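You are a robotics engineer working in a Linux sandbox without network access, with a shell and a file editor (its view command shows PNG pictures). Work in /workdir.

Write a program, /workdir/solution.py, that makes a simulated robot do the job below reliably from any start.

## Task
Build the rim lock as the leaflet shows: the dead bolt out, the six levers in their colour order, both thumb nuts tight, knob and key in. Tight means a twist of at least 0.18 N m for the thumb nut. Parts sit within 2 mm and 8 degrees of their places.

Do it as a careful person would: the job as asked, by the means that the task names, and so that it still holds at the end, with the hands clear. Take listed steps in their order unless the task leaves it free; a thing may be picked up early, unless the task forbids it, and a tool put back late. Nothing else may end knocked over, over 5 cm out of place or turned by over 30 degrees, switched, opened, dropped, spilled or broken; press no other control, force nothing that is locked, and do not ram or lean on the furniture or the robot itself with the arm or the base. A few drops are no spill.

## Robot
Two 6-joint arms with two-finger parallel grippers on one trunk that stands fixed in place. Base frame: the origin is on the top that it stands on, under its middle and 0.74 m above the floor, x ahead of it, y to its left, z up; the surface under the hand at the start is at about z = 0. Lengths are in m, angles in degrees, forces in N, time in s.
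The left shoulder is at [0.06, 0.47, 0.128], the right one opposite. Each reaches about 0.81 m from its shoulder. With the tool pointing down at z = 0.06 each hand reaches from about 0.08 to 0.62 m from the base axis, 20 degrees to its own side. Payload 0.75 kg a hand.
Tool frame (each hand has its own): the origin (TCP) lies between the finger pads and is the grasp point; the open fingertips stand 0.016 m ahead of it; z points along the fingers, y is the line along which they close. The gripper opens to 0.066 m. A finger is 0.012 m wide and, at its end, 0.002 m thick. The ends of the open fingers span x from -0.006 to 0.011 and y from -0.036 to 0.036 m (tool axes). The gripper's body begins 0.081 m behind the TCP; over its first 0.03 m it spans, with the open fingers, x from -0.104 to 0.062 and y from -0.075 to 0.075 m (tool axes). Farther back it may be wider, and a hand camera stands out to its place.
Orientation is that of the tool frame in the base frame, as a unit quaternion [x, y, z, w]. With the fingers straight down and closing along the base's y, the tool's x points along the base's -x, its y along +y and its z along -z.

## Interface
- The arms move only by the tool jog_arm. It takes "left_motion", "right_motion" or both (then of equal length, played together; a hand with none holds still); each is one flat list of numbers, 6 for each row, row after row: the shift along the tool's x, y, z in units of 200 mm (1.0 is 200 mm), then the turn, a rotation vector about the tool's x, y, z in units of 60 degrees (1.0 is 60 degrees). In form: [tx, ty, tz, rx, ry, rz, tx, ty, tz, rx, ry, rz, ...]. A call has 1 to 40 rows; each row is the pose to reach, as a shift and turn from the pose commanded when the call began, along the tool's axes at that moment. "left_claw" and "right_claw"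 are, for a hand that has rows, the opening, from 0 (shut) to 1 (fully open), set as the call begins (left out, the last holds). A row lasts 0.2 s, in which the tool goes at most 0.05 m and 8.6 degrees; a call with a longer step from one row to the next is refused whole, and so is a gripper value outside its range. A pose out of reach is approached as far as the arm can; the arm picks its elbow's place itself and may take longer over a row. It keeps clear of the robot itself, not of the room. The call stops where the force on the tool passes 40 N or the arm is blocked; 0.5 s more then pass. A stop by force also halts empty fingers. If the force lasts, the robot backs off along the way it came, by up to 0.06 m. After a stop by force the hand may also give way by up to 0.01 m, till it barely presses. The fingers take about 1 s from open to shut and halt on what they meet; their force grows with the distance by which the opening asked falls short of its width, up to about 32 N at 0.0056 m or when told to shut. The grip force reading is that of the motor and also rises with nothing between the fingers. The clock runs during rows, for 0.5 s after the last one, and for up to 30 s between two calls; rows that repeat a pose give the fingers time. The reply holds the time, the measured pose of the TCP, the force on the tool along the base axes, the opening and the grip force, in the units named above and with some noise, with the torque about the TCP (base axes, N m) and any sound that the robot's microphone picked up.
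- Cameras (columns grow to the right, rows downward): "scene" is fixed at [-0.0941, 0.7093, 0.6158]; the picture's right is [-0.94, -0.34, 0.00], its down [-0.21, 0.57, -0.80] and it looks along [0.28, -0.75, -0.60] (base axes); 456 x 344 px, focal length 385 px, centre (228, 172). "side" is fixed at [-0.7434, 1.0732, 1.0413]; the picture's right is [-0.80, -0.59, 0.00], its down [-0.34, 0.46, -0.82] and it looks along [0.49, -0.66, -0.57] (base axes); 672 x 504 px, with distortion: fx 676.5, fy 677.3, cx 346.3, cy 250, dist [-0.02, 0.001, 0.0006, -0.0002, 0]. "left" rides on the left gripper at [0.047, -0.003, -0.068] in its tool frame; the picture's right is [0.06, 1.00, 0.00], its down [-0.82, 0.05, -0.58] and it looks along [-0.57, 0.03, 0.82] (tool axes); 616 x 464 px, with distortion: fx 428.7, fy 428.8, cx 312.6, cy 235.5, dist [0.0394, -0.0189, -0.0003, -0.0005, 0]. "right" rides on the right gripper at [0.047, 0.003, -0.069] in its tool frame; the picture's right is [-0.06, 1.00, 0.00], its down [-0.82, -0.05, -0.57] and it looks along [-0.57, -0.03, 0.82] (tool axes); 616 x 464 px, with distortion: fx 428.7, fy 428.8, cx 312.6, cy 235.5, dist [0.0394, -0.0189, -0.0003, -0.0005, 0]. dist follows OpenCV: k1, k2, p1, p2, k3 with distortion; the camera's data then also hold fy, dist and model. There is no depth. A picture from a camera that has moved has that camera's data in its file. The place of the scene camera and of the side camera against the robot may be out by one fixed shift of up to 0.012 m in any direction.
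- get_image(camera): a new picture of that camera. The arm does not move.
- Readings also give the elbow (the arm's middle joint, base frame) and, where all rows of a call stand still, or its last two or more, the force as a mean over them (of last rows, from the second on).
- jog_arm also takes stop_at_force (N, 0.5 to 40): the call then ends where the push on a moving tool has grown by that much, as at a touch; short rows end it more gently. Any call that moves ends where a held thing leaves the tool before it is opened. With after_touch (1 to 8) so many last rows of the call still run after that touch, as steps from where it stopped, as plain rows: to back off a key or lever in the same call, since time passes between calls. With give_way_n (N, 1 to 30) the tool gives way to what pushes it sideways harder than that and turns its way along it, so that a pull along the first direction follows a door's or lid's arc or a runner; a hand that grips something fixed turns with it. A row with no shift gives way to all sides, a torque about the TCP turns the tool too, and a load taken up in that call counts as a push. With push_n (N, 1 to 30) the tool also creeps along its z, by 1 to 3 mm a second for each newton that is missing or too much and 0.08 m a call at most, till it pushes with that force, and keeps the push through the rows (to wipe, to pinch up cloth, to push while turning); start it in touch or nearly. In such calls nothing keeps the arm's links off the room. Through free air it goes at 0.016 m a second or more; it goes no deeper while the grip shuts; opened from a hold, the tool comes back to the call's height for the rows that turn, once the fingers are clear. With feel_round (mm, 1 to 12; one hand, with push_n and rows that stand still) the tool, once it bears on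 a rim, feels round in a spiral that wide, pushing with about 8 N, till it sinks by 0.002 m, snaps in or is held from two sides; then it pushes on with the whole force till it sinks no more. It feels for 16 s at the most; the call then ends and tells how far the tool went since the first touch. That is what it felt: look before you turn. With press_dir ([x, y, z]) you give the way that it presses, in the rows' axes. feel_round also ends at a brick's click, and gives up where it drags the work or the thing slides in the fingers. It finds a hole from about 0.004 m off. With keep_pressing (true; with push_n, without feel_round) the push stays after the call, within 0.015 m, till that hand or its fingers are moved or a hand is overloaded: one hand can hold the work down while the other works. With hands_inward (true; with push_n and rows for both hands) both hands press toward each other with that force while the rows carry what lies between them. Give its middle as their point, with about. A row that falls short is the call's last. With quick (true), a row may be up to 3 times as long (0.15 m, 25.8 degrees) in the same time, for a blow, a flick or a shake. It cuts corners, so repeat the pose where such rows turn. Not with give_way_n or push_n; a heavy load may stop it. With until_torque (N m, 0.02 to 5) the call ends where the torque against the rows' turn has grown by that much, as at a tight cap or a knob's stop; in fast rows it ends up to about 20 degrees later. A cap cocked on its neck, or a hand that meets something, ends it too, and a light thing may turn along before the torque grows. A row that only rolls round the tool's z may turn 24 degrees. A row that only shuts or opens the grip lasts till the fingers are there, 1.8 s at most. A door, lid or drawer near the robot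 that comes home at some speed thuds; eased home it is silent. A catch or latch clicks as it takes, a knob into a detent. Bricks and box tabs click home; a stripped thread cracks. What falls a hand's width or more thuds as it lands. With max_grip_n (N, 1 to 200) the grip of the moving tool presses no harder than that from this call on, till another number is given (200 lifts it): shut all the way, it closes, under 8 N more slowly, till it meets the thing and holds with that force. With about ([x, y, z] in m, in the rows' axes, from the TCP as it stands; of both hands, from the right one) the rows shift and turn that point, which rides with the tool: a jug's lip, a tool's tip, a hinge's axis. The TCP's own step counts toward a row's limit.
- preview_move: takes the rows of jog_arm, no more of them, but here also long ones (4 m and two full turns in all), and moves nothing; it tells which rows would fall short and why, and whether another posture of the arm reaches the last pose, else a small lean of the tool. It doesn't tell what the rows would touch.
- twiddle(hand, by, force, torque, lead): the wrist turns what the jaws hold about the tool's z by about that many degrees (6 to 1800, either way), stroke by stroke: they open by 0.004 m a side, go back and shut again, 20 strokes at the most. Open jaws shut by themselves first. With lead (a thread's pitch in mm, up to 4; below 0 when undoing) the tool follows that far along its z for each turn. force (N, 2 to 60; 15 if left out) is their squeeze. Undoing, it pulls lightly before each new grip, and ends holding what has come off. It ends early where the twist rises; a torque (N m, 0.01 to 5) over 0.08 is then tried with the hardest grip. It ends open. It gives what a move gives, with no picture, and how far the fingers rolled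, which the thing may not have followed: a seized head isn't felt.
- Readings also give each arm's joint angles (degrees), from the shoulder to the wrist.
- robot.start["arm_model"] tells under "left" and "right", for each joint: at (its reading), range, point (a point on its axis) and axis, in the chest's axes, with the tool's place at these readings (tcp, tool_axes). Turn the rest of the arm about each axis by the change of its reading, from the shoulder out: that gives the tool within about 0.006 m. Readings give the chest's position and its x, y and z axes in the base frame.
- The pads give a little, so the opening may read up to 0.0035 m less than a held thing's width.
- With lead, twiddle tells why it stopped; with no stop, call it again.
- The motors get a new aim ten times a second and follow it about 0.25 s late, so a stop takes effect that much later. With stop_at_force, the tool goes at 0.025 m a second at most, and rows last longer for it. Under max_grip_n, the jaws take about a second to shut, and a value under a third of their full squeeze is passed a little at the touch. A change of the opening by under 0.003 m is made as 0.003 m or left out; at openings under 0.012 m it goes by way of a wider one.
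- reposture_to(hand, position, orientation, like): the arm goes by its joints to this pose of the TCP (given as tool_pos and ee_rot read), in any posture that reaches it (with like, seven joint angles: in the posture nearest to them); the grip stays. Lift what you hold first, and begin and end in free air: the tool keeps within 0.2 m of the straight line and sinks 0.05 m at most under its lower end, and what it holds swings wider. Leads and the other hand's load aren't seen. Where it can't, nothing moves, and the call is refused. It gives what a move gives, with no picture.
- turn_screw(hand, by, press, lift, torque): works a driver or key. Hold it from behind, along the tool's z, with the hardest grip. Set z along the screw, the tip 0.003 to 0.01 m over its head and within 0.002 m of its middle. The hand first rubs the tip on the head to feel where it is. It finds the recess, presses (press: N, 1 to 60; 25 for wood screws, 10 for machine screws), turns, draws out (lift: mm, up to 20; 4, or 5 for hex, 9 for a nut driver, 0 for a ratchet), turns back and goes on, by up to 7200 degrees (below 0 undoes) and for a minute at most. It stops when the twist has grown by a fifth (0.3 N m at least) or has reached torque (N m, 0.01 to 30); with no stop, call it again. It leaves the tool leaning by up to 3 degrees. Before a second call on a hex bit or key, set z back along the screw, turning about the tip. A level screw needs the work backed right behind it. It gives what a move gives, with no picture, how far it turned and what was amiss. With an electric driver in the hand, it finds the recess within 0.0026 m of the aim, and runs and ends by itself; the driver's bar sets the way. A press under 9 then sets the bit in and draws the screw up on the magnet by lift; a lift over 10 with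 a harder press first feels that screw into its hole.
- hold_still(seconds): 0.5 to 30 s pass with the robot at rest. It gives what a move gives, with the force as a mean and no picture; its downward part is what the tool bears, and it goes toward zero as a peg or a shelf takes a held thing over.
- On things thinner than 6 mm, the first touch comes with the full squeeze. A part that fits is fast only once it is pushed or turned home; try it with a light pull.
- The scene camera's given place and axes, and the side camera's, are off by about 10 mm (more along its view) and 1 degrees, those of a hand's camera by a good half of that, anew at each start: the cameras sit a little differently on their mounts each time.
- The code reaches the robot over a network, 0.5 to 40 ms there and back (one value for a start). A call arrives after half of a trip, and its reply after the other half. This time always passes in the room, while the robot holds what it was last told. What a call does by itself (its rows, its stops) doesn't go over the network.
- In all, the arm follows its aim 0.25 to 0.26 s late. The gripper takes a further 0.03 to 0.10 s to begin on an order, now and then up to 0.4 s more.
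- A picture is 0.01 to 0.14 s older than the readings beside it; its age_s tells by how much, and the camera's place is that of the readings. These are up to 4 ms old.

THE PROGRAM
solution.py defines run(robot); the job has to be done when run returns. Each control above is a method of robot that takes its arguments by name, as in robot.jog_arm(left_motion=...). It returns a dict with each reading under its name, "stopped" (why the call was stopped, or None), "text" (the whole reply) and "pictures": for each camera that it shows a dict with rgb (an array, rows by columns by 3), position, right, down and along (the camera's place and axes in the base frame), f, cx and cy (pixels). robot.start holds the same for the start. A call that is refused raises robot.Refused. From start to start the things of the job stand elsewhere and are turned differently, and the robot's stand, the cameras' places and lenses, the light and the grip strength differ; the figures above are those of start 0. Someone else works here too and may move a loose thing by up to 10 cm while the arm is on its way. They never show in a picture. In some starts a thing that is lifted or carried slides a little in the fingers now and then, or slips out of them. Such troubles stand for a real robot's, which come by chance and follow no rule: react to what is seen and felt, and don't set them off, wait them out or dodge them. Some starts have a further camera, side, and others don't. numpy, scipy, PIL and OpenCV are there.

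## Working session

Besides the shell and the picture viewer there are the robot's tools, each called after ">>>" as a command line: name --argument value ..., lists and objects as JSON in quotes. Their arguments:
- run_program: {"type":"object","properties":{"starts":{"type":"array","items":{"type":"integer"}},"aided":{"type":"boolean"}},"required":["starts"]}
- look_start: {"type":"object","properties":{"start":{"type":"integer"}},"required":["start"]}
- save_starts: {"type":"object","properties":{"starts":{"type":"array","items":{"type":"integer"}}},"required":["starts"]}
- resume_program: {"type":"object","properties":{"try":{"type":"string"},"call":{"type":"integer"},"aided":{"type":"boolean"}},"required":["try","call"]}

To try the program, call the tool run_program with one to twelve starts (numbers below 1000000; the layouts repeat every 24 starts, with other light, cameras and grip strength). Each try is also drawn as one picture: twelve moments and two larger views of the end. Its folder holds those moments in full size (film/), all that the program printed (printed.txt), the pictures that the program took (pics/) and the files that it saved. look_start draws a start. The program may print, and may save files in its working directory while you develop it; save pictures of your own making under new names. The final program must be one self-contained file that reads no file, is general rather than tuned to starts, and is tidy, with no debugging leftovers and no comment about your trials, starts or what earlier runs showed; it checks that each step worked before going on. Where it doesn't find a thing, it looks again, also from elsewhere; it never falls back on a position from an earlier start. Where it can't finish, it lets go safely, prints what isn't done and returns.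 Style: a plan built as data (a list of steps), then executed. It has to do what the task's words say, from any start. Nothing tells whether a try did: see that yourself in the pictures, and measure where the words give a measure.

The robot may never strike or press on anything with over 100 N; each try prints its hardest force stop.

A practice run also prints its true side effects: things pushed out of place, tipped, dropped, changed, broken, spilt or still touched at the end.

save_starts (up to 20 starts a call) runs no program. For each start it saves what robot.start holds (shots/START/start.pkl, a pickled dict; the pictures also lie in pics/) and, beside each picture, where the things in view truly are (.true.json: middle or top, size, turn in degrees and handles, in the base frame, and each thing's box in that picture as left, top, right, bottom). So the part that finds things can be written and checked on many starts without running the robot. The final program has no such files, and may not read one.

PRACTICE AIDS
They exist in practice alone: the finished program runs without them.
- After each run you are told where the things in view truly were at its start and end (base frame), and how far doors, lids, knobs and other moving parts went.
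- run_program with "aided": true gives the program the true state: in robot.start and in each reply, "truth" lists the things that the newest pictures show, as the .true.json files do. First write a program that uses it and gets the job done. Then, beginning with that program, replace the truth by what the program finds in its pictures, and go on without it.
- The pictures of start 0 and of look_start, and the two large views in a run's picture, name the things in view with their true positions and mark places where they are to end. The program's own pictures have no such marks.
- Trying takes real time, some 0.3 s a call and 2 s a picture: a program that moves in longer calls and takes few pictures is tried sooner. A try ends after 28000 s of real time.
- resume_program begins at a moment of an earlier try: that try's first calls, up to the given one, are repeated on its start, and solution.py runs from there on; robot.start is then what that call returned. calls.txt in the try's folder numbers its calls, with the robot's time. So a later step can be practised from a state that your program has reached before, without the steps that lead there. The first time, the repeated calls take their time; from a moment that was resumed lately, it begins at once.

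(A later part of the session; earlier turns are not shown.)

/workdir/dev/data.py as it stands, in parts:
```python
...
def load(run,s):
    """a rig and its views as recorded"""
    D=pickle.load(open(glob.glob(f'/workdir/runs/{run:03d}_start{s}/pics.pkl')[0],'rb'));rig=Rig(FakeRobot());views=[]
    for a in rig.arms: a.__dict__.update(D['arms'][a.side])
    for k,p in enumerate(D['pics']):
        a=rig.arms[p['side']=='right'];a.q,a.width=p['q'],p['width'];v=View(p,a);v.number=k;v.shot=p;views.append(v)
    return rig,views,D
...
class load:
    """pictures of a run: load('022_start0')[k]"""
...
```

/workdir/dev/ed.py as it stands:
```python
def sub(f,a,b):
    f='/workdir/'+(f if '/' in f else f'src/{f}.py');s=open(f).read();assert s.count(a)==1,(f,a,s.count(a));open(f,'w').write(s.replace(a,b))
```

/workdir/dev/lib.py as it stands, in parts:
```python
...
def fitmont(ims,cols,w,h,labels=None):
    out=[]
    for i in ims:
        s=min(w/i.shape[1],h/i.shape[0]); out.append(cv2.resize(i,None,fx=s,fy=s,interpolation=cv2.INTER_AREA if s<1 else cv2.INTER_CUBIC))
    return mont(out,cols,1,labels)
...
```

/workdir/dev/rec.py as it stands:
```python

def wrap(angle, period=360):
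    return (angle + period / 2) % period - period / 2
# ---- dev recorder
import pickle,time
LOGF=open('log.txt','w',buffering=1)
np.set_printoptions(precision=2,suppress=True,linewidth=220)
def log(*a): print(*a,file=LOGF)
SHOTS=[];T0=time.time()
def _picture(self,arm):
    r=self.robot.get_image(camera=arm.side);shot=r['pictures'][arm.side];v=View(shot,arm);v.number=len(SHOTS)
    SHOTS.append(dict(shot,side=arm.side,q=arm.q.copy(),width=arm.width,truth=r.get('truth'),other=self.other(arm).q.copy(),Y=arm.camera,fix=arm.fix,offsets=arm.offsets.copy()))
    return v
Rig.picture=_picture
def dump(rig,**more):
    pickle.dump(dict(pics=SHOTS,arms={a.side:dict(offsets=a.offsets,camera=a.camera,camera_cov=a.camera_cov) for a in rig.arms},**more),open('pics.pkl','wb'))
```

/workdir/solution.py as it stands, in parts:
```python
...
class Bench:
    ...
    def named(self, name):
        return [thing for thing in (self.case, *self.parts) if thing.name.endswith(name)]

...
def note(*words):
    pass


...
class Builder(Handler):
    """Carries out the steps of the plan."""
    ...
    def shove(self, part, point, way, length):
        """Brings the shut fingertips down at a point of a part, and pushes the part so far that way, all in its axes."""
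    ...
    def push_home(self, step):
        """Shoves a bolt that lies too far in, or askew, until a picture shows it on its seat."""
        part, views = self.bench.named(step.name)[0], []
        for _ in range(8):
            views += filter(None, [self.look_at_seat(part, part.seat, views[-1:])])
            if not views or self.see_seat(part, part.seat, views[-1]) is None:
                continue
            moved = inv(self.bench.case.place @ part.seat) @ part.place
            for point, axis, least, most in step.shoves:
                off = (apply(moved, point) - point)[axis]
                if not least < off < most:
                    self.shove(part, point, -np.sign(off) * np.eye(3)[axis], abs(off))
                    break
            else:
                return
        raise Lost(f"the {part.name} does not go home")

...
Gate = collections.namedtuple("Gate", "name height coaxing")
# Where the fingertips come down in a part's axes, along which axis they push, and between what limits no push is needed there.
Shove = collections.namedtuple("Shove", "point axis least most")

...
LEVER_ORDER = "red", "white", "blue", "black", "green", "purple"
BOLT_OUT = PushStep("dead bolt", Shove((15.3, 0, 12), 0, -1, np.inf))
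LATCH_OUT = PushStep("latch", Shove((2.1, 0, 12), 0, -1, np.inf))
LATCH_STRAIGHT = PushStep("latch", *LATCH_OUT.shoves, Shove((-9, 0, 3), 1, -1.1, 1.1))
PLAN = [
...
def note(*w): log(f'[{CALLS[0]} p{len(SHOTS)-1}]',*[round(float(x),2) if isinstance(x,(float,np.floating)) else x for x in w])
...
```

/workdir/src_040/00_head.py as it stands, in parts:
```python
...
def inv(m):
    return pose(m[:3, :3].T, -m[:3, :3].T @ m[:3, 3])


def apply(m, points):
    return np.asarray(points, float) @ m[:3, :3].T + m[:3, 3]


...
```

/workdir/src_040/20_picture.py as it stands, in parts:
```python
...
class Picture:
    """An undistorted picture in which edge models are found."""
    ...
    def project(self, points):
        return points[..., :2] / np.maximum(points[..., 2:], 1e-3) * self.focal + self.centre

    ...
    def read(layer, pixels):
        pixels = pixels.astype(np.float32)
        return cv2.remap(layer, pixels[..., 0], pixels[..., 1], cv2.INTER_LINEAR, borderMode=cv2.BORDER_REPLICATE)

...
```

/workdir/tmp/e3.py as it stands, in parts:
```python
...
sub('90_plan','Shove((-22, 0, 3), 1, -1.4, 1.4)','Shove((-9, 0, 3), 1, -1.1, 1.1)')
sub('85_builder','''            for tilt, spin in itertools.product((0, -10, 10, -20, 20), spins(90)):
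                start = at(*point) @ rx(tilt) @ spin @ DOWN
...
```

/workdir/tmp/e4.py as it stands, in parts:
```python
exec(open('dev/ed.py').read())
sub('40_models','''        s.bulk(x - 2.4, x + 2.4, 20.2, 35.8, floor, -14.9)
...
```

```bash
cd /workdir && cat src/40_models*; cat dev/pv.py
```

```text
# ---------------------------------------------------------------- the robot's shapes

@functools.lru_cache(maxsize=None)
def fingers_shape(width):
    shape = Shape()
    for sign in (1, -1):
        def side(points):
            return (np.array(points, float) + [0, width / 2, 0]) * [1, sign, 1]
        root = [(16.38, 4.49, -25), (16.78, 19.81, -25), (-16.09, 19.81, -25), (-16.09, 3.94, -25)]
        tip = [(8.55, 0, 16.42), (8.55, 1.51, 16.49), (-1.36, 1.51, 16.3), (-1.36, -0.11, 16.3)]
        finger = Shape().loft(side([root, tip])[:, ::sign], solid=False)
        finger.edges = finger.edges[finger.edges[:, :2, 2].max(axis=1) > -25]
        shape.add(finger.mark(side([(6.83, 4.2, -25), (2.25, 1.78, -1.1), (-6.32, 4.13, -25)]), (0, -sign, 0)))
    return shape


@functools.lru_cache(maxsize=None)
def fingers_bulk(width, cuts=(0, 61)):
    """Both fingers and their carriages; each finger is cut in pieces at these distances from its tip."""
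    shape = Shape()
    for sign in (1, -1):
        rings = [[(x, y, FINGER_TIP - s) for x in (-1.4 - 0.36 * s, 8.6 + 0.2 * s) for y in (0.1 * s, 1.5 + 0.446 * s)]
                 for s in cuts]
        pieces = [a + b for a, b in zip(rings, rings[1:])] + [list(itertools.product((-26, 26), (5, 33), (-30, -81)))]
        shape.corners += [(np.array(piece) + [0, width / 2, 0]) * [1, sign, 1] for piece in pieces]
    return shape


@functools.lru_cache(maxsize=None)
def hand_bulk(width):
    """The fingers as they are, and the rail, the two cameras and the wrist with a margin."""
    shape = Shape().add(fingers_bulk(width, (0, 4, 9, 16, 26, 40, 61)))
    shape.corners.append(np.array([(a * x, b * y, z) for x, y, back in ((27, 78, -100), (39, 36, -118))
                                   for a, b, z in itertools.product((-1, 1), (-1, 1), (back, -77))], float))
    shape.bulk(30, 68, -16, 16, -96, -64).prism(circle(0, 0, 44, 12), -230, -112)
    shape.corners.append(np.array([(x, y, z) for x, z in ((-112, -88), (-122, -115), (-70, -145), (-35, -140), (-35, -105))
                                   for y in (-32, 32)], float))
    return shape


@functools.lru_cache(maxsize=None)
def pole_bulk(foot=0, rest=0):
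    """The robot's leaning pole, with these margins round its foot and round the rest."""
    shape = Shape().rod(0, 0, 52 + foot, 0, 38)
    for rings in ((0, 38, 45), (-5, 102, 33)), ((0, 90, 23), (-190, 700, 23)):
        shape.loft([np.c_[circle(x, 0, radius + rest, 12), np.full(12, z)] for x, z, radius in rings])
    return shape


def stand_bulk():
    """The table top, the pole and the bases of the arms."""
    shape = Shape().add(pole_bulk()).bulk(-900, 900, -900, 900, -50, 0)
    for x, y, _ in SHOULDER.values():
        shape.rod(x, y, 102, 0, 10).rod(x, y, 66, 0, 78).rod(x, y, 54, 78, 200).bulk(x - 210, x, y - 50, y + 50, 0, 62)
    return shape


# ---------------------------------------------------------------- the shapes of the lock and its boards

def jig_shape():
    """The plate and the brackets between which the case lies with a little play, in the case's axes."""
    s = Shape().prism(rectangle(-92.1, 92.1, -58.1, 58.1, 2), -32, PLATE)
    for a, b in itertools.product((-1, 1), repeat=2):
        s.prism(circle(82 * a, 47 * b, 4.33, 6, 30), PLATE, -22.3, solid=False)
        end = 40 if a == b == 1 else 30
        bracket = np.array([(69.1, 53.1), (45.9, 53.1), (45.9, 46.3), (62.3, 46.3), (62.3, end), (69.1, end)])
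        s.prism((bracket * [a, b])[::a * b], PLATE, -16.6, solid=False)
        s.bulk(46 * a, 69 * a, 46.4 * b, 53 * b, PLATE, -16.7).bulk(62.4 * a, 69 * a, end * b, 46.4 * b, PLATE, -16.7)
    return s


def case_shape():
    """The case, with the origin in the middle of the top of its walls."""
    s, plate, floor = Shape(), PLATE, FLOOR
    inside = [(62, -17.4), (58.9, -17.4), (58.9, -42.9), (-58.9, -42.9), (-58.9, 42.9), (58.9, 42.9), (58.9, 38.4)]
    s.prism(np.vstack([[(62, 38.4)], rectangle(-62.05, 62.05, -46.05, 46.05, 2.5), inside]), floor, 0, solid=False)
    for x0, x1, y0, y1 in ((-61, 61, 43, 46), (-61, 61, -46, -43), (-62, -59, -43, 43), (59, 62, -43, -17.5),
                           (59, 62, 38.5, 43)):
        s.bulk(x0, x1, y0, y1, plate, 0)
    s.bulk(-61, 62, -45, 45, plate, floor).box(58.9, 62.05, 5.4, 17.65, floor, 0)
    s.mark([(62, -17.4, floor), (62, 5.4, floor)]).mark([(62, 17.65, floor), (62, 38.4, floor)])
    s.mark(np.c_[circle(*FOLLOWER_HOLE, 6.43)[[*range(24), 0]], np.full(25, floor)])
    for stud in STUDS:
        s.rod(*stud, 5.07, floor, 0).lathe(*stud, [(2.22, 0), (2.22, 11), (1.6, 12)])
    s.lathe(*PIVOT, [(2.8, floor), (2.8, -1.2), (1.7, 0)])
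    s.rod(*KEY_PIN, 1.57, floor, -4.1).box(-51.15, -47.5, 20.9, 35.1, floor, -3.5)
    cradle = [(-7.8, floor), (7.8, floor), (7.8, -9.2), (5, -9.2), (5, -14.9), (-5, -14.9), (-5, -9.2), (-7.8, -9.2)]
    for x in (-19.5, -43.05):
        s.prism(np.array(cradle), x - 2.4, x + 2.4, place=at(0, 28, 0) @ rz(90) @ rx(90), solid=False)
        for y0, y1, top in ((20.2, 23, -9.2), (23, 33, -14.9), (33, 35.8, -9.2)):
            s.bulk(x - 2.4, x + 2.4, y0, y1, floor, top)
    return s


def dead_bolt_shape():
    plate = np.array([(22.3, 11), (-59.75, 11), (-59.75, -11), (-16.55, -11), (-14.8, -6.1), (-7.9, -6.1), (-6.3, -11),
                      (22.3, -11)])
    s = Shape().prism(plate, 0, 3, solid=False).bulk(-59.7, 22.3, -6, 11, 0, 3)
    s.edges = s.edges[s.edges[:, :2, 0].min(axis=1) < 22]
    s.prism(rectangle(-52.95, -34.55, -3.1, 3.1, 2), 0, 3, hole=True).box(22.3, 59.75, -10.7, 10.7, 0, 17.5)
    return s.lathe(STUMP, 0, [(2.1, 3), (2.1, 20.55), (1.2, 21.55)])


def lever_shape():
    """A lever without its belly and gate, which differ from one to the next."""
    nose, top = rectangle(0, 57.9, -12, 12, 2.5), LEVER_THICKNESS
    tail = [(6, 12), (-6.5, 8.5), (-8, 6.7), (-8, -6.7), (-6.5, -8.5), (6, -12), (20.9, -12), (42, -12)]
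    s = Shape().prism(np.vstack([nose[:5], tail, nose[15:]]), 0, top, solid=False).rod(0, 0, 3.27, 0, top, hole=True)
    s.edges = s.edges[(s.edges[:, :2, 0].min(axis=1) < 20) | (s.edges[:, :2, 0].max(axis=1) > 43)]
    s.bulk(6, 57, -11.9, 11.9, 0, top).bulk(-7, 6, -8.4, 8.4, 0, top)
    cuts = [[(20.9, -12), (20.9, -7.45), (29.9, -7.45)]]
    cuts += [[(a, 3.8), (b, 3.8), (b, -3.8), (a, -3.8)] for a, b in ((38.5, 33.2), (45.5, 50.6))]
    for cut in cuts:
        s.mark([(x, y, top) for x, y in cut]).mark([(x, y, 0) for x, y in cut], (0, 0, -1))
    return s.mark([(7, -12, top), (7, 12, top)]).mark([(29.9, -7.45, top), (29.9, 12, top)])


def ring_shape(outer, inner, z0, z1):
    return Shape().rod(0, 0, outer, z0, z1).rod(0, 0, inner, z0, z1, hole=True)


def latch_shape():
    frame = np.array([(-44.7, 0), (27, 0), (27, 17.5), (9.1, 17.5), (9.1, 6), (-38.95, 6), (-38.95, 16.8), (-44.7, 16.8)])
    s = Shape().prism(frame, -13, 13, place=rx(90), solid=False).box(-38.95, 3, -8.9, 8.9, 0, 6, hole=True)
    s.bulk(-44.7, -39, -13, 13, 0, 16.8).bulk(9.1, 27, -13, 13, 0, 17.5).bulk(3, 9.1, -13, 13, 0, 6)
    s.bulk(-39, 3, 8.9, 13, 0, 6).bulk(-39, 3, -13, -8.9, 0, 6)
    return s.prism(np.array([(27, 0), (44.7, 0), (44.7, 1.7), (31.5, 17.8), (27, 17.8)]), -10, 10, place=rx(90))


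def follower_shape():
    s = Shape().rod(0, 0, 8.25, 0, 21.8).rod(0, 0, 6.1, -2.4, 0).box(-3.7, 3.7, -3.7, 3.7, -2.4, 21.8, hole=True)
    return s.box(-15.55, -4.3, -7.05, 7.05, 0, 9)


def cover_shape():
    top = COVER_THICKNESS
    arc = circle(*KEYHOLE, 3.92, 18, -60)[:16]
    s = Shape().prism(rectangle(-62, 62, -46.2, 46.2, 3.5), top - 0.05, top, solid=False).bulk(-61, 61, -45, 45, 0, top)
    for hole in (np.vstack([arc, [(-3.85, -42.65), (-0.05, -42.65)]]), *(circle(*stud, 2.7) for stud in STUDS)):
        s.mark(np.c_[np.vstack([hole, hole[:1]]), np.full(len(hole) + 1, top)])
    s.lathe(*FOLLOWER_HOLE, [(14, top), (14, 14), (13, 15)])
    return s.lathe(*FOLLOWER_HOLE, [(5, 14), (6.27, 15)], hole=True)


def nut_shape():
    return Shape().rod(0, 0, 12.45, 3.5, 12.25).rod(0, 0, 6.9, 0, 3.5).rod(0, 0, 2.87, 0, 12.25, hole=True)


def key_shape():
    upright = rz(90) @ rx(90)
    bit = np.array([(-2, 0.3), (-2, 9), (-12, 9), (-12, 5.6), (-10.5, 5.6), (-10.5, 3.6), (-12, 3.6), (-12, 0.3)])
    s = Shape().rod(0, 0, 3.38, 0, 38.6).prism(bit, -1.5, 1.5, place=upright)
    s.prism(rectangle(-13.9, 13.9, 38.6, 60.4, 8.95), -2.05, 2.05, place=upright)
    return s.rod(0, 52.5, 3.4, -2.05, 2.05, hole=True, place=upright)


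def knob_shape():
    s = Shape().lathe(0, 0, [(18.7, 50.7), (19.9, 54.3), (19.9, 61.65), (17, 65.7), (8, 67.5)])
    return s.box(-3.34, 3.34, -3.34, 3.34, 0, 34.8).lathe(0, 0, [(8.8, 34.8), (7.1, 50.7)])


def spring_shape():
    return Shape(vague=3.0).rod(0, 0, 4.4, -15, 15, place=ry(90))


def board_shape(length, width):
    """A board on the table, with the origin in the middle of its top."""
    return Shape().box(-length / 2, length / 2, -width / 2, width / 2, -BOARD_HEIGHT, 0)


def parts_board_shape():
    s = board_shape(219, 199.3).add(ring_shape(10.9, 5.25, 0, 36.3), at(-70.2, 62, 0))
    s.add(ring_shape(9.75, 6.6, 0, 4.4), at(73.9, 0, 0))
    for x, y in itertools.product((60, 82), (-62.4, -49.6)):
        s.box(x - 2, x + 2, y - 1.5, y + 1.5, 0, 4.4)
    return s


def holder_shapes():
    """What the parts lie on, for the parts board, the lever board and the cover block."""
    parts = Shape().box(-68, 11, -8, 8, 0, 8).box(-84, -76, -62, -50, 0, 8).box(12, 20, -62, -50, 0, 8).rod(61.8, 62, 4, 0, 8)
    levers = Shape()
    for home in LEVER_HOMES:
        levers.add(Shape().box(-6, 56, -7, 7, -8, 0).rod(0, 0, 2.5, 0, 3), home)
    return parts, levers, Shape().box(-45, -35, -34, 34, 0, 10).box(35, 45, -34, 34, 0, 10)


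def strip_shape():
    s = board_shape(190, 60)
    for x in (-60, 0, 60):
        s.rod(x, 0, 2, 0, 4)
    return s


def leaflet_shape(height=297):
    """The leaflet on its easel, with the origin in the middle of its lower edge."""
    face = rx(60)
    corners = apply(face, [(-210, height, 0), (-210, 0, 0), (210, 0, 0), (210, height, 0)])
    s = Shape().mark(corners, face[:3, 2])
    s.corners.append(np.vstack([corners, [(-210, 200, 0), (210, 200, 0)]]))
    return s


FINGER_TIP, PAD_MIDDLE = 16.4, 3.6  # in the hand's z and x
CASE_HEIGHT, FLOOR, PLATE, BOARD_HEIGHT = 33.5, -22.45, -26.65, 12.0
PIVOT, FOLLOWER_HOLE, STUDS = (-34, -6), (8, 28), ((47, -33), (-48, -33))
KEY_PIN, KEYHOLE = (-2.05, -29.6), (-1.95, -30.1)
STUMP, LEVER_THICKNESS, COVER_THICKNESS = -1.85, 2.5, 2.5
LEVER_HOMES = [at(x, y, 8) for x in (19.9, -77.8) for y in (57.8, 0, -57.8)]


# pv.py run idx... : pictures of a run with believed places overlaid (append r for raw)
exec(open('/workdir/dev/data.py').read())
K=kinds();D=load(sys.argv[1]);ims=[];lab=[]
for a in sys.argv[2:]:
    k=int(a.rstrip('rzo'));p=D[k];pic=Picture(p);items=[]
    if 'o' in a:
        items=[(K[n].shape if n in K else case_shape(),inv(p['cam'])@M) for n,M in p['places'] if M is not None and (n in K or n=='case') and not(p['held'] and p['held'][0]==n) and np.linalg.norm((inv(p['cam'])@M)[:3,3])<250]
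        if p['held']: items.append((K[p['held'][0]].shape,inv(p['Y'])@p['held'][1]))
    ims.append(overlay(pic,items,2,(130,40,490,312) if 'z' in a else None));lab.append(a)
n=len(ims);cols=1 if n==1 else 2 if n<=4 else 3;w=1500//cols if n>1 else 1100
cv2.imwrite('/workdir/tmp/a.png',fitmont(ims,cols,w,w*3//4,lab))
```

```bash
cd /workdir && python3 dev/pv.py 041_start2008 51 96 100 104
```

```text
(no output)
```

View /workdir/tmp/a.png

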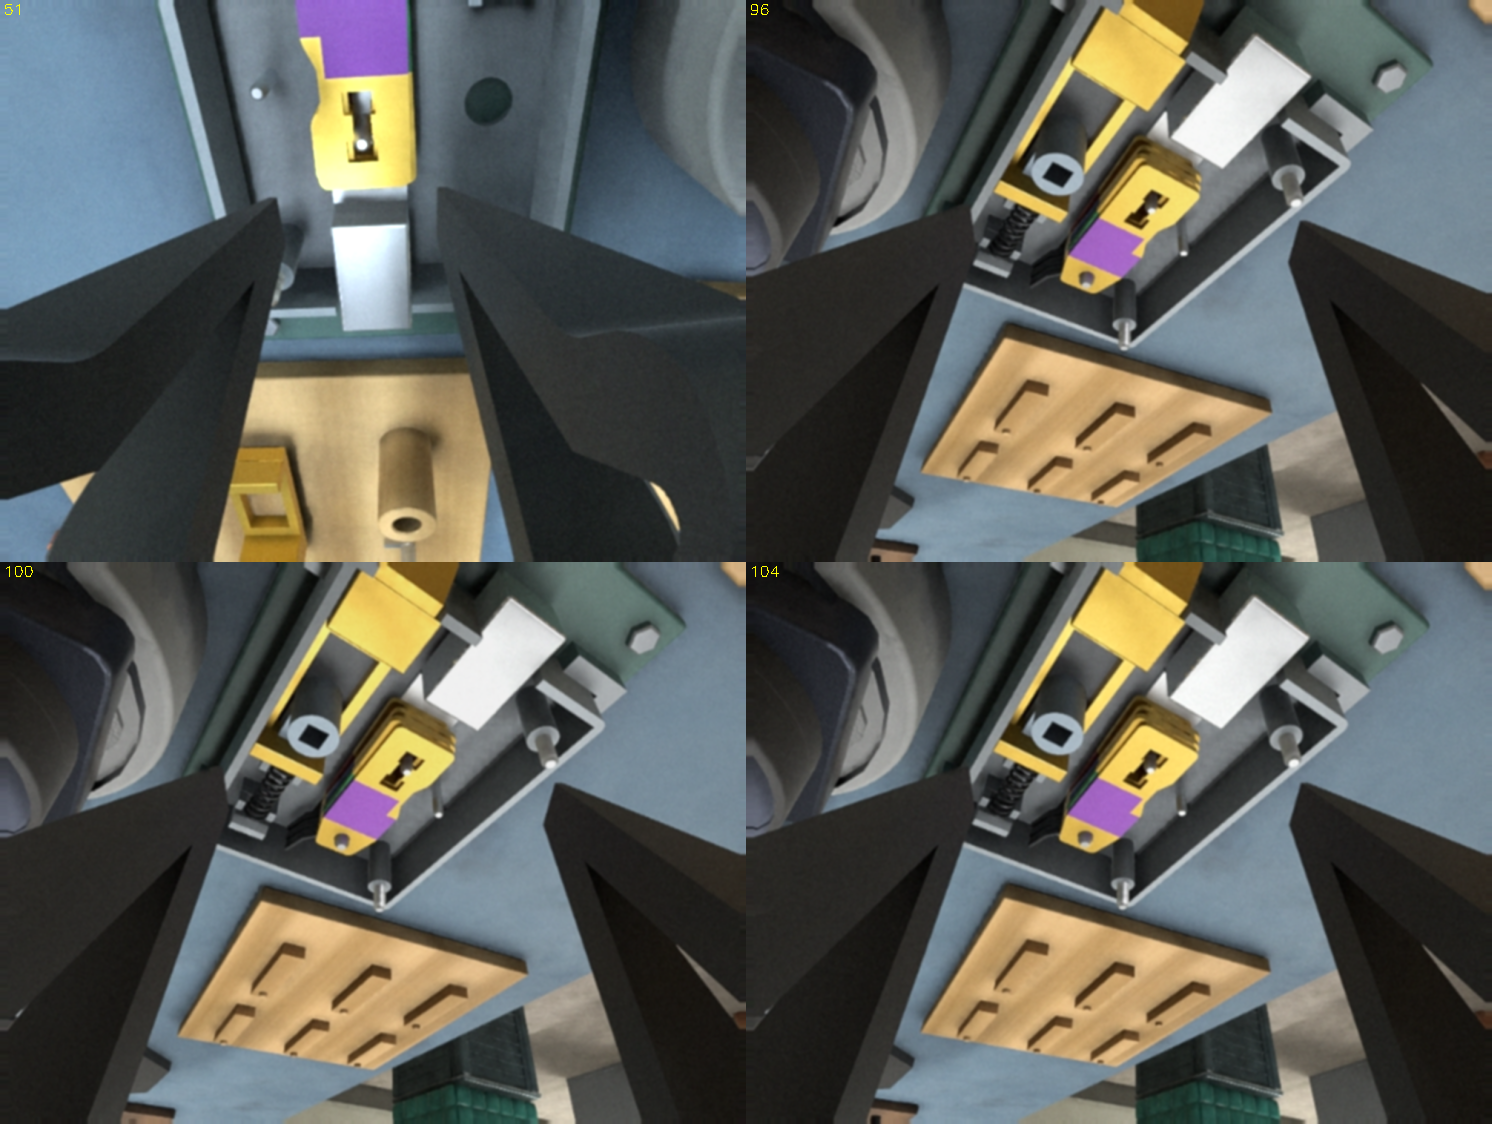

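```bash
cd /workdir && cat > tmp/t40.py <<'E'
exec(open('/workdir/dev/data.py').read())
D=load('041_start2008');ims=[];lab=[]
for k in (35,39,42,45,48,51):
    p=D[k];rgb=p['rgb']
    case=[M for n,M in p['places'] if n=='case'][0]
    pic=Picture(p)
    pt=apply(inv(p['cam'])@case,(10,-6,-5))
    u=pic.project(pt[None])[0] if hasattr(pic,'project') else None
    x,y=int(u[0]),int(u[1])
    im=rgb[max(0,y-60):y+60,x-80:x+80,::-1]
    ims.append(cv2.resize(im,None,fx=4,fy=4,interpolation=cv2.INTER_CUBIC));lab.append(str(k))
cv2.imwrite('/workdir/tmp/a.png',fitmont(ims,3,520,390,lab))
E
python3 tmp/t40.py; cat src/50_arm*
```

```text
# ---------------------------------------------------------------- arms

class Snag(Exception):
    """Something went wrong that another go may mend."""


class Lost(Exception):
    """Something went wrong that no further go will mend."""


FULL_OPENING = 66.0
CAUTION = 3  # room to spare between the hand and the robot's body, until the robot asks for more
RETREATS = [at(0, 0, 0)] * 2 + [at(*apply(rz(way), (far, 0, far / 2))) for far in (4, 10) for way in range(0, 360, 60)]
JOINT_SCATTER = 0.15  # of the place where a joint comes to rest
STICKY = np.array([1, 1, 1, 0, 0, 1], bool)  # joints whose friction holds them while others move
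JOINT_SETS = [np.flatnonzero((a, b, c, 1, 1, d)) for a, b, c, d in itertools.product((0, 1), repeat=4)]


class Arm:
    """Drives one arm in a closed loop on its readings.  Its poses are true ones, as far as they are calibrated."""

    def __init__(self, rig, side):
        self.rig, self.side = rig, side
        self.offsets = np.zeros(15)  # shift of the shoulder, zeros of the joints, step from the tool to the hand
        self.fix = np.eye(4)  # what the last picture adds to that
        # A joint stands while its aim leads it by less than a dead band: the band's middle and half width.
        self.band = np.array([(0, 0.27), (-1.0, 0.72), (-0.45, 0.42), (0, 0.1), (0, 0.15), (0, 0.4)])
        self.band_cov = np.array([spread(*s) for s in ((.1, .1), (.5, .2), (.3, .12), (.05, .03), (.1, .05), (.1, .1))])
        self.q = self.aim = self.width = self.force = self.twist = None
        self.camera = self.camera_cov = None  # the camera in the hand, as its pictures of the fingers have it
        self.held = self.in_hand = self.hold_width = None
        self.gripping = False
        self.caution = CAUTION

    def read(self, reply):
        q = np.array(reply[self.side + "_joint angles"])[[0, 1, 3, 4, 5, 6]] * JOINT_SIGN[self.side]
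        tool = pose(Rotation.from_quat(reply[self.side + "_ee_rot"]).as_matrix(),
                    np.array(reply[self.side + "_tool_pos"]) * 1000)
        frames, weights = links(self.side, q), np.repeat([1 / 0.1, 1 / 0.06], 3)
        rates = joint_rates(frames, frames[-1]) * weights[:, None]
        miss = to_step(inv(frames[-1]) @ tool) * weights
        self.q = q + np.linalg.solve(rates.T @ rates + np.eye(6) / 0.03 ** 2, rates.T @ miss)
        self.width = reply[self.side + "_grip_width"] * 1000
        self.force = np.array(reply[self.side + "_contact_force"])
        self.twist = -tool[:3, 2] @ reply[self.side + "_wrist_torque"]

    def chain(self, q):
        """The true frames of the links and of the hand, for a reading."""
        frames = [at(*self.offsets[:3]) @ f for f in links(self.side, q + self.offsets[3:9])]
        return frames[:6] + [frames[6] @ from_step(self.offsets[9:])]

    @property
    def hand(self):
        return self.fix @ self.chain(self.q)[-1]

    @property
    def lost_hold(self):
        return self.width < self.hold_width - min(3, self.hold_width / 2)

    def bulk(self, opening=None):
        """The hand, at least as wide as this opening, with what it holds."""
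        shape = Shape().add(hand_bulk(round(max(self.width, opening or 0))))
        return shape.add(self.held.shape, self.in_hand, edges=False) if self.held else shape

    def joints_for(self, hand):
        tool = at(*-self.offsets[:3]) @ inv(self.fix) @ hand @ inv(from_step(self.offsets[9:]))
        q = joint_angles(self.side, tool)
        return None if q is None else q - self.offsets[3:9]

    def room_at(self, q):
        """Roughly how many degrees or millimetres a posture is from the limits of the joints and of the robot's body."""
        return -np.inf if q is None else min(joint_room(q), base_room(self.side, q) - self.caution)

    def take_aim(self):
        """Makes the robot's own aim a known one, with the arm staying where it is or as near to that as it may."""
        self.doubt_sag(0.15)
        for shift in RETREATS:
            tool = shift @ tool_pose(self.side, self.q + self.band[:, 0])
            self.aim = joint_angles(self.side, tool)
            with contextlib.suppress(Snag):
                if not self.rig.call("reposture_to", hand=self.side, position=(tool[:3, 3] / 1000).tolist(),
                                     orientation=Rotation.from_matrix(tool[:3, :3]).as_quat().tolist())["stopped"]:
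                    return
        raise Snag("the arm takes no aim where it is")

    def play(self, aims, opening=None, **options):
        """Sends aims for the joints, one row each."""
        back = inv(tool_pose(self.side, self.aim))
        rows = [to_step(back @ tool_pose(self.side, aim)) / np.repeat([200, 60], 3) for aim in aims]
        options[self.side + "_motion"] = np.ravel(rows).tolist()
        if opening is not None:
            options[self.side + "_claw"] = float(np.clip(opening / FULL_OPENING, 0, 1))
            self.gripping = opening == 0
        reply = self.rig.call("jog_arm", **options)
        self.aim = aims[-1]
        if reply["stopped"]:
            self.take_aim()
            if "until_torque" in options and "torque" in reply["stopped"]:
                return False
            raise Snag("the arm was stopped: " + str(reply["stopped"]))
        if "out of reach" in reply["text"]:
            self.caution += 4 * ("body" in reply["text"])
            self.take_aim()
            raise Snag("the arm could not follow its way")
        return True

    def roll(self, angle, stride, **options):
        """Turns the last joint to an angle in rows of a given stride; tells whether no torque ended that."""
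        aims = np.linspace(self.aim, np.r_[self.aim[:5], angle], int(abs(angle - self.aim[5]) / stride) + 2)[1:]
        aims = np.vstack([aims, aims[-1:]])
        return all(self.play(aims[k:k + 40], **options) for k in range(0, len(aims), 40))

    def check_arrival(self):
        if np.abs(self.aim - self.band[:, 0] - self.q).max() > 4:
            self.take_aim()
            raise Snag("the arm fell short of its aim")

    def doubt_sag(self, amount):
        self.band_cov[:, 0, 0] += (amount * np.array([0.3, 1, 0.7, 0.2, 0.5, 0.2])) ** 2

    def ways(self, change):
        return np.where(STICKY, np.sign(change), np.clip(change / 0.5, -1, 1))

    def aim_for(self, q, change):
        return q + self.band[:, 0] + self.ways(change) * self.band[:, 1]

    def learn_band(self, change, moved):
        """Takes in how far the aim leads each joint that went freely, or that should have gone and did not."""
        self.doubt_sag(0.03 + 0.01 * np.abs(moved[1:3]).sum())
        for j, way in enumerate(self.ways(change)):
            h = np.array([1, way])
            surprise = self.aim[j] - self.q[j] - h @ self.band[j]
            if not STICKY[j] or moved[j] * way > 0.08 or surprise * way > 0:
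                gain = self.band_cov[j] @ h / (h @ self.band_cov[j] @ h + JOINT_SCATTER ** 2)
                self.band[j] += gain * np.clip(surprise, -0.8, 0.8)
                self.band_cov[j] -= np.outer(gain, h @ self.band_cov[j])

    def follow(self, path, pace=1.0, free=True, taut=False, **options):
        """Moves through joint postures; if taut, the joints first take up their slack, so that they start together."""
        aims, before, last = [self.aim], self.q, self.q
        for q in path:
            change = np.where(np.abs(q - last) > 0.05, q - last, 0)
            if taut and q is path[0]:
                aims.append(self.aim_for(last, change))
            begin, end, last = aims[-1], self.aim_for(q, change), q
            coarse = [tool_pose(self.side, a) for a in np.linspace(begin, end, 7)]
            rows = 6 * np.max([apart(a, b) for a, b in zip(coarse, coarse[1:])], axis=0) / (45, 8) / pace
            aims += list(np.linspace(begin, end, int(np.ceil(rows.max() + 1e-6)) + 1)[1:])
        if len(aims) == 2 and np.abs(aims[1] - aims[0]).max() < 0.4:
            # the motors ignore so small a change, so slacken the shoulder's aim on the way
            aims.insert(1, aims[1] + [0, -0.4 if change[1] >= 0 else 0.4, 0, 0, 0, 0])
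        aims += [aims[-1]] * (1 if len(aims) < 5 else 2)
        for k in range(1, len(aims), 20):
            self.play(aims[k:k + 20], **options)
        if free:
            self.learn_band(change, self.q - before)

    def glide(self, goal, pace=0.25, **options):
        """Moves the hand along a straight line."""
        path = [self.joints_for(hand) for hand in line(self.hand, goal)]
        if min(map(joint_room, path)) < 0:
            raise Snag("a straight move leads out of reach")
        self.follow(path, pace, taut=True, **options)

    def lift(self, height, **options):
        """Raises the hand; close to the arm's base it backs off along its fingers instead."""
        goals = raised(self.hand, height), self.hand @ at(0, 0, -1.3 * height)
        self.glide(max(goals, key=lambda goal: min(8, self.room_at(self.joints_for(goal)))), **options)

    def work_fingers(self, opening, relax=True):
        """Opens or shuts the fingers; if relaxed first, no joint is then on the point of moving."""
        rest = self.q + self.band[:, 0] if relax else self.aim
        self.play([rest] * 3)
        self.play([rest] * 5, opening)

    def stir(self, tip, reach):
        """Wriggles a frame on the hand with the wrist, by up to reach in x, y and heading, while the arm bears on."""
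        frames = self.chain(self.q)
        rates = joint_rates(frames, frames[-1] @ tip)[[0, 1, 5], 3:]
        turns = np.linspace(0, 1, 17)[1:]
        moves = np.sin(np.pi * turns) ** 0.7 * np.array([np.cos(17 * turns), np.sin(17 * turns), np.sin(11 * turns)])
        wrist = np.linalg.lstsq(rates, moves * np.array(reach)[:, None], rcond=0.02)[0].T
        self.play([self.aim + np.r_[0, 0, 0, offset] for offset in wrist] + [self.aim])

    def feel(self, reach):
        """Has the robot feel round for a hole under what the hand holds, and press that down into it."""
        self.rig.call("jog_arm", push_n=5, feel_round=reach, press_dir=(-tool_pose(self.side, self.aim)[2, :3]).tolist(),
                      **{self.side + "_motion": [0.0] * 18})
        self.take_aim()

    def miss(self, goal, tip):
        """The step that is left for a frame on the hand, in the goal's axes."""
        return -to_step(inv(goal) @ self.hand @ tip)

    def posture_near(self, goal, tip, allowed):
        """A posture that takes a frame on the hand to a goal close by, with few joints: each adds its scatter."""
        frames = self.chain(self.q)
        rates = joint_rates(frames, frames[-1] @ tip) / np.array(allowed)[:, None]
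        miss, options = self.miss(goal, tip) / allowed, []
        for chosen in JOINT_SETS:
            a, q = rates[:, chosen], self.q.copy()
            step = np.linalg.solve(a.T @ a + 0.05 * np.eye(len(chosen)), a.T @ miss)
            q[chosen] += step
            options.append((np.sum((a @ step - miss) ** 2) + np.sum((a * JOINT_SCATTER) ** 2), q))
        return min(options, key=lambda option: option[0])[1]

    def nudge(self, goal, tip, allowed, press=0, **options):
        """Goes to a goal close by, and so far below it by the shoulder alone, which keeps a blocked hand from creeping."""
        q, frames = self.posture_near(goal, tip, allowed), self.chain(self.q)
        q[1] -= press / joint_rates(frames, at(*(frames[-1] @ tip)[:3, 3]))[2, 1]
        self.follow([q], pace=0.15, **options)

    def settle(self, goal, tip, allowed, goes=8, **options):
        """Nudges until the frame on the hand is as near the goal as allowed; tells whether it is."""
        for _ in range(goes):
            if np.all(np.abs(self.miss(goal, tip)) <= allowed):
                return True
            self.nudge(goal, tip, allowed, **options)
        return bool(np.all(np.abs(self.miss(goal, tip)) <= allowed))
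```

View /workdir/tmp/a.png

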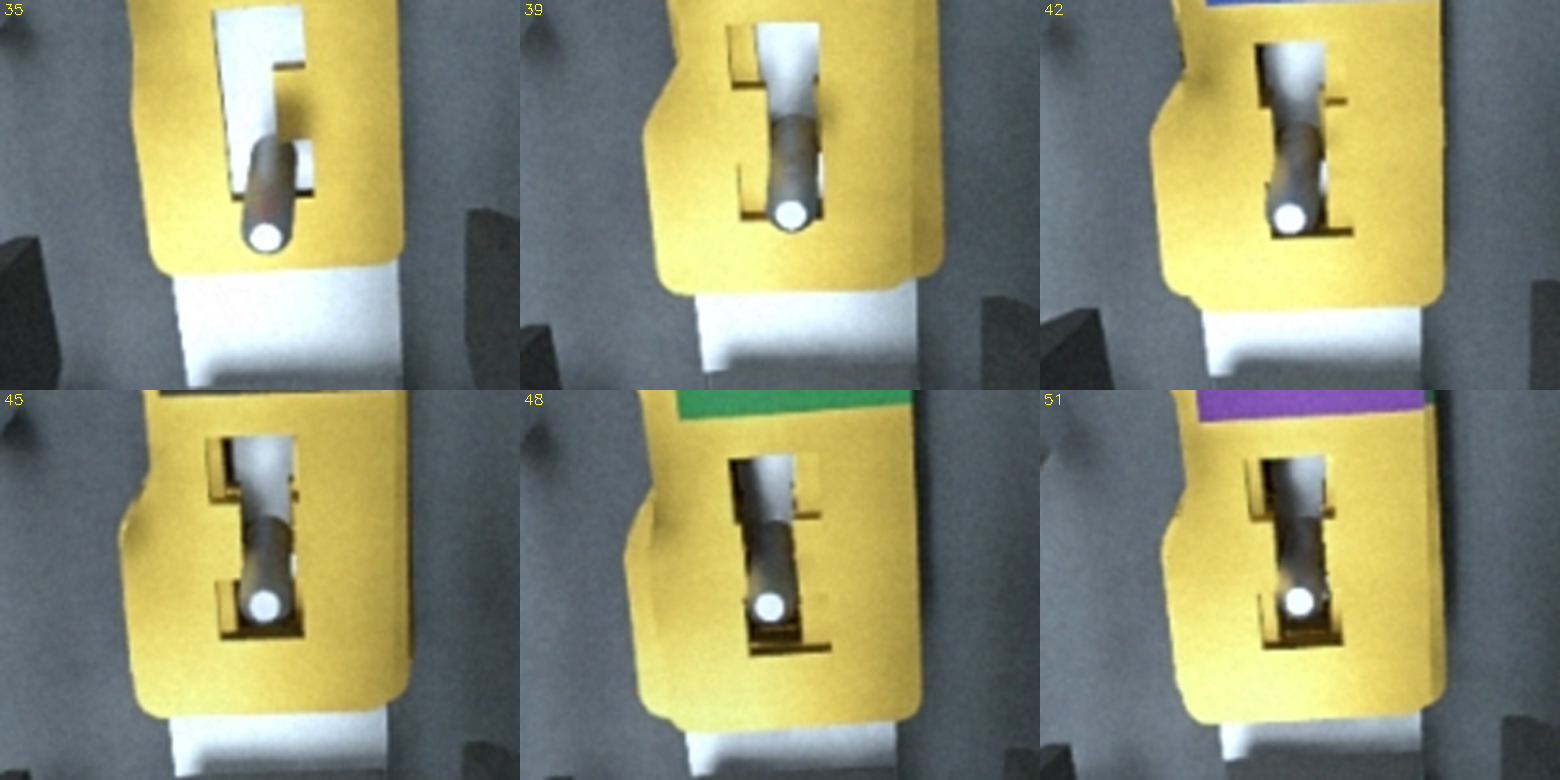

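```bash
cd /workdir && cat mk.sh && cat > tmp/e1.py <<'E'
exec(open('dev/ed.py').read())
sub('85_builder','''        """Shoves a bolt that lies too far in, or askew, until a picture shows it on its seat."""
        part, views = self.bench.named(step.name)[0], []
        for _ in range(8):
''','''        """Shoves a bolt that lies too far in, or askew, ever farther, until a picture shows it near enough to its seat."""
        part, views, beyond = self.bench.named(step.name)[0], [], collections.Counter()
        for lenience in np.linspace(1, 1.8, 9):
''')
sub('85_builder','''            for point, axis, least, most in step.shoves:
                off = (apply(moved, point) - point)[axis]
                if not least < off < most:
                    self.shove(part, point, -np.sign(off) * np.eye(3)[axis], abs(off))
                    break
''','''            for point, axis, least, most, farther in step.shoves:
                off = (apply(moved, point) - point)[axis]
                if not least < off / lenience < most:
                    self.shove(part, point, -np.sign(off) * np.eye(3)[axis], abs(off) + beyond[axis, off > 0])
                    beyond[axis, off > 0] += farther
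                    break
''')
sub('90_plan','''# Where the fingertips come down in a part's axes, along which axis they push, and between what limits no push is needed there.
Shove = collections.namedtuple("Shove", "point axis least most")''','''# Where the fingertips come down in a part's axes, along which axis they push, between what limits no push is needed there,
# and by how much each push outdoes the one before.
Shove = collections.namedtuple("Shove", "point axis least most farther")''')
sub('90_plan','Shove((15.3, 0, 12), 0, -1, np.inf)','Shove((15.3, 0, 12), 0, -1, np.inf, 2)')
sub('90_plan','Shove((2.1, 0, 12), 0, -1, np.inf)','Shove((2.1, 0, 12), 0, -1, np.inf, 1)')
sub('90_plan','Shove((-9, 0, 3), 1, -1.1, 1.1)','Shove((-9, 0, 3), 1, -1.1, 1.1, 0.7)')
E
python3 tmp/e1.py && python3 final.py
cat > dev/x_shove2.py <<'E'

SKIP=(8,9)
_carry=Builder.carry_out
def _co(self,step):
    X,Y=np.eye(3)[:2]
    if step is LATCH_STRAIGHT:
        part=self.bench.named('latch')[0];note('SPOIL')
        try: self.shove(part,(-9,0,3),Y,1.5)
        except Snag as s: note('SNAG spoil',s)
    return _carry(self,step)
Builder.carry_out=_co
E
./mk.sh 17 041_start2008 13 && cat dev/x_shove2.py >> solution.py && tail -70 solution.py
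```

```text
#!/bin/bash
# mk.sh LAST [run step]
cd /workdir
cat src/*.py dev/rec.py dev/x_run.py > solution.py
echo "LAST=$1" >> solution.py
if [ -n "$2" ]; then echo "RESUME=('$2',$3)" >> solution.py; grep "==== step $3 " runs/$2/log.txt; else echo "RESUME=None" >> solution.py; fi
python3 -c "import ast;ast.parse(open('solution.py').read())"
unused ['_', 'run']
2474 lines; longest 130 over 130: [] over 120: 47
==== step 13 latch call 363 cpu 62 real 1035
def restore(rig,bench,S):
    bench.case.shape=case_shape();CALLS[0]=S['calls'];rig.cruise=S['cruise']
    for t,(p,c,home,f) in zip(rig.things,S['things']):
        t.place=p
        if home is not None: t.cov,t.sure=c,home
        if isinstance(f,np.ndarray): t.seat=f
        elif f: t.seat=inv(S['things'][1][0])@p
    for h,b in zip(bench.holders,bench.boards): h.place=b.place
    for a,d,g in zip(rig.arms,S['arms'],S['grey']):
        a.__dict__.update(d);a.held=None if d['held'] is None else rig.things[d['held']];bench.grey[a]=g
    bench.sightings=[(rig.arms[a],q,rig.things[t],h,i) for a,q,t,h,i in S['sightings']]
def _picture(self,arm):
    r=self.robot.get_image(camera=arm.side);shot=r['pictures'][arm.side];v=View(shot,arm);v.number=len(SHOTS)
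    SHOTS.append(dict(shot,rgb=None,side=arm.side,q=arm.q.copy(),width=arm.width,truth=r.get('truth'),Y=arm.camera,cam=v.camera,call=CALLS[0],held=arm.held and (arm.held.name,arm.in_hand),places=[(t.name,t.place) for t in self.things]))
    return v
Rig.picture=_picture
def quick_nuts():
    def screw(self,arm,nut):
        arm.roll(min(arm.aim[5]+40,165),12);self.let_go(arm,34,arm.hand@arm.in_hand)
    Builder.screw=screw;old=Builder.seated
    def seated(self,step,part,views=()):
        if step.screwed and views: part.seat=raised(step.seat,5);return True
        return old(self,step,part,views)
    Builder.seated=seated
INJECT={};NOW=[None];RNG=np.random.default_rng();GAVE=[];_travel=Rig.travel
def _slippy(self,arm,goal,opening=None):
    if NOW[0] is None or not arm.held: return _travel(self,arm,goal,opening)
    NOW[0]=None;self.park(self.other(arm));arm.fix=np.eye(4);path=self.way(arm,goal)
    i=int(np.argmax(np.abs(np.diff(path,axis=0)).max(1)));f=min(1,RNG.uniform(0,1.15));tilt=RNG.uniform(-12,12,2)
    H=arm.chain(path[i]+f*(path[i+1]-path[i]))[-1];q=arm.joints_for(raised(H,8)@rx(tilt[0])@ry(tilt[1]))
    arm.follow(path[:i+1]+[q if arm.room_at(q)>5 else arm.joints_for(H)]);note('INJECT',f,tilt,arm.hand[:3,3])
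    arm.work_fingers(arm.width+6);arm.work_fingers(0);raise Snag('INJECT')
Rig.travel=_slippy
def run(robot):
    robot=Counted(robot);rig=Rig(robot);bench=Bench(rig,PART_NAMES);b=Builder(rig,bench);first=0
    try:
        if RESUME:
            first=RESUME[1];restore(rig,bench,pickle.load(open(f'/workdir/runs/{RESUME[0]}/state{first}.pkl','rb')))
        else:
            bench.survey()
            for t in rig.things[1:]: log(t.name,None if t.place is None else to_step(t.place))
        for k,step in list(enumerate(PLAN))[first:LAST]:
            if k in SKIP: continue
            pickle.dump(state(rig,bench),open(f'state{k}.pkl','wb'))
            log(f'==== step {k} {step.name} call {CALLS[0]} cpu {time.process_time():.0f} real {time.time()-T0:.0f}')
            NOW[0]=k if RNG.random()<INJECT.get(k,0) else None
            try: b.carry_out(step)
            except Exception:
                log(traceback.format_exc());note('SNAG','GAVE UP');b.snagged=True;GAVE.append(k)
                if len(GAVE)>1: break
            for t in robot.last.get('truth') or []:
                if TN.get(step.name,step.name.replace(' lever','-marked lever')) in t['name']: log('  truth',t['name'],t['centre'],t['yaw'],t['tilt'])
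        k=min(LAST,len(PLAN));pickle.dump(state(rig,bench),open(f'state{k}.pkl','wb'));log('==== step',k,'call',CALLS[0])
    except Exception:
        log(traceback.format_exc());b.snagged=True
    finally:
        dump(rig);b.withdraw();log('cpu',time.process_time(),'real',time.time()-T0)
LAST=17
RESUME=('041_start2008',13)

SKIP=(8,9)
_carry=Builder.carry_out
def _co(self,step):
    X,Y=np.eye(3)[:2]
    if step is LATCH_STRAIGHT:
        part=self.bench.named('latch')[0];note('SPOIL')
        try: self.shove(part,(-9,0,3),Y,1.5)
        except Snag as s: note('SNAG spoil',s)
    return _carry(self,step)
Builder.carry_out=_co
```

>>> resume_program --try "041_start2008" --call 363 --aided true

```text
start 2008: the program ran to its end; ended at 987 s after 226 calls; force stops 0; side effects: none; picture: runs/042_start2008/film.png
truly, at the start (base frame, m): dead bolt middle [0.234, 0.192, 0.031], turned 89.0 degrees; red-marked lever middle [0.213, -0.17, 0.021], turned 95.0 degrees; white-marked lever middle [0.28, -0.262, 0.021], turned 95.0 degrees; blue-marked lever middle [0.156, -0.175, 0.021], turned 95.0 degrees; black-marked lever middle [0.222, -0.268, 0.021], turned 95.0 degrees; green-marked lever middle [0.271, -0.165, 0.021], turned 95.0 degrees; purple-marked lever middle [0.164, -0.273, 0.021], turned 95.0 degrees; packing washer middle [0.117, 0.29, 0.022], turned 89.0 degrees; key bush middle [0.306, 0.244, 0.005], turned 166.0 degrees; latch bolt middle [0.178, 0.193, 0.029], turned 89.0 degrees; knob follower middle [0.038, 0.356, 0.012], turned -179.0 degrees; latch spring middle [0.235, 0.298, 0.016], turned -1.0 degrees; rim lock cover middle [0.016, -0.249, 0.03], turned 80.0 degrees; door knob middle [0.022, -0.091, 0.034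], turned 56.0 degrees; pipe key middle [0.117, 0.223, 0.042], turned 89.0 degrees; thumb nut middle [0.15, 0.371, 0.007], turned 24.0 degrees
truly, at the end (base frame, m): dead bolt middle [0.122, 0.026, 0.022], turned 90.0 degrees; red-marked lever middle [0.119, -0.004, 0.015], turned 92.0 degrees; white-marked lever middle [0.121, -0.004, 0.018], turned 89.0 degrees; blue-marked lever middle [0.12, -0.004, 0.02], turned 91.0 degrees; black-marked lever middle [0.12, -0.004, 0.022], turned 89.0 degrees; green-marked lever middle [0.119, -0.004, 0.025], turned 92.0 degrees; purple-marked lever middle [0.12, -0.004, 0.027], turned 89.0 degrees; packing washer middle [0.117, 0.29, 0.022], turned 90.0 degrees; key bush middle [0.306, 0.244, 0.005], turned 166.0 degrees; latch bolt middle [0.088, 0.04, 0.02], turned 89.0 degrees; knob follower middle [0.088, 0.014, 0.021], turned 89.0 degrees; latch spring middle [0.089, -0.02, 0.023], turned 180.0 degrees; rim lock cover middle [0.016, -0.249, 0.03], turned 80.0 degrees; door knob middle [0.022, -0.091, 0.034], turned 56.0 degrees; pipe key middle [0.116, 0.223, 0.042], turned 90.0 degrees; thumb nut middle [0.15, 0.371, 0.007], turned 24.0 degrees
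follower: the arm was stopped: stopped in row 5 (left hand): the held thing left the tool; the commanded pose is now the measured one
```

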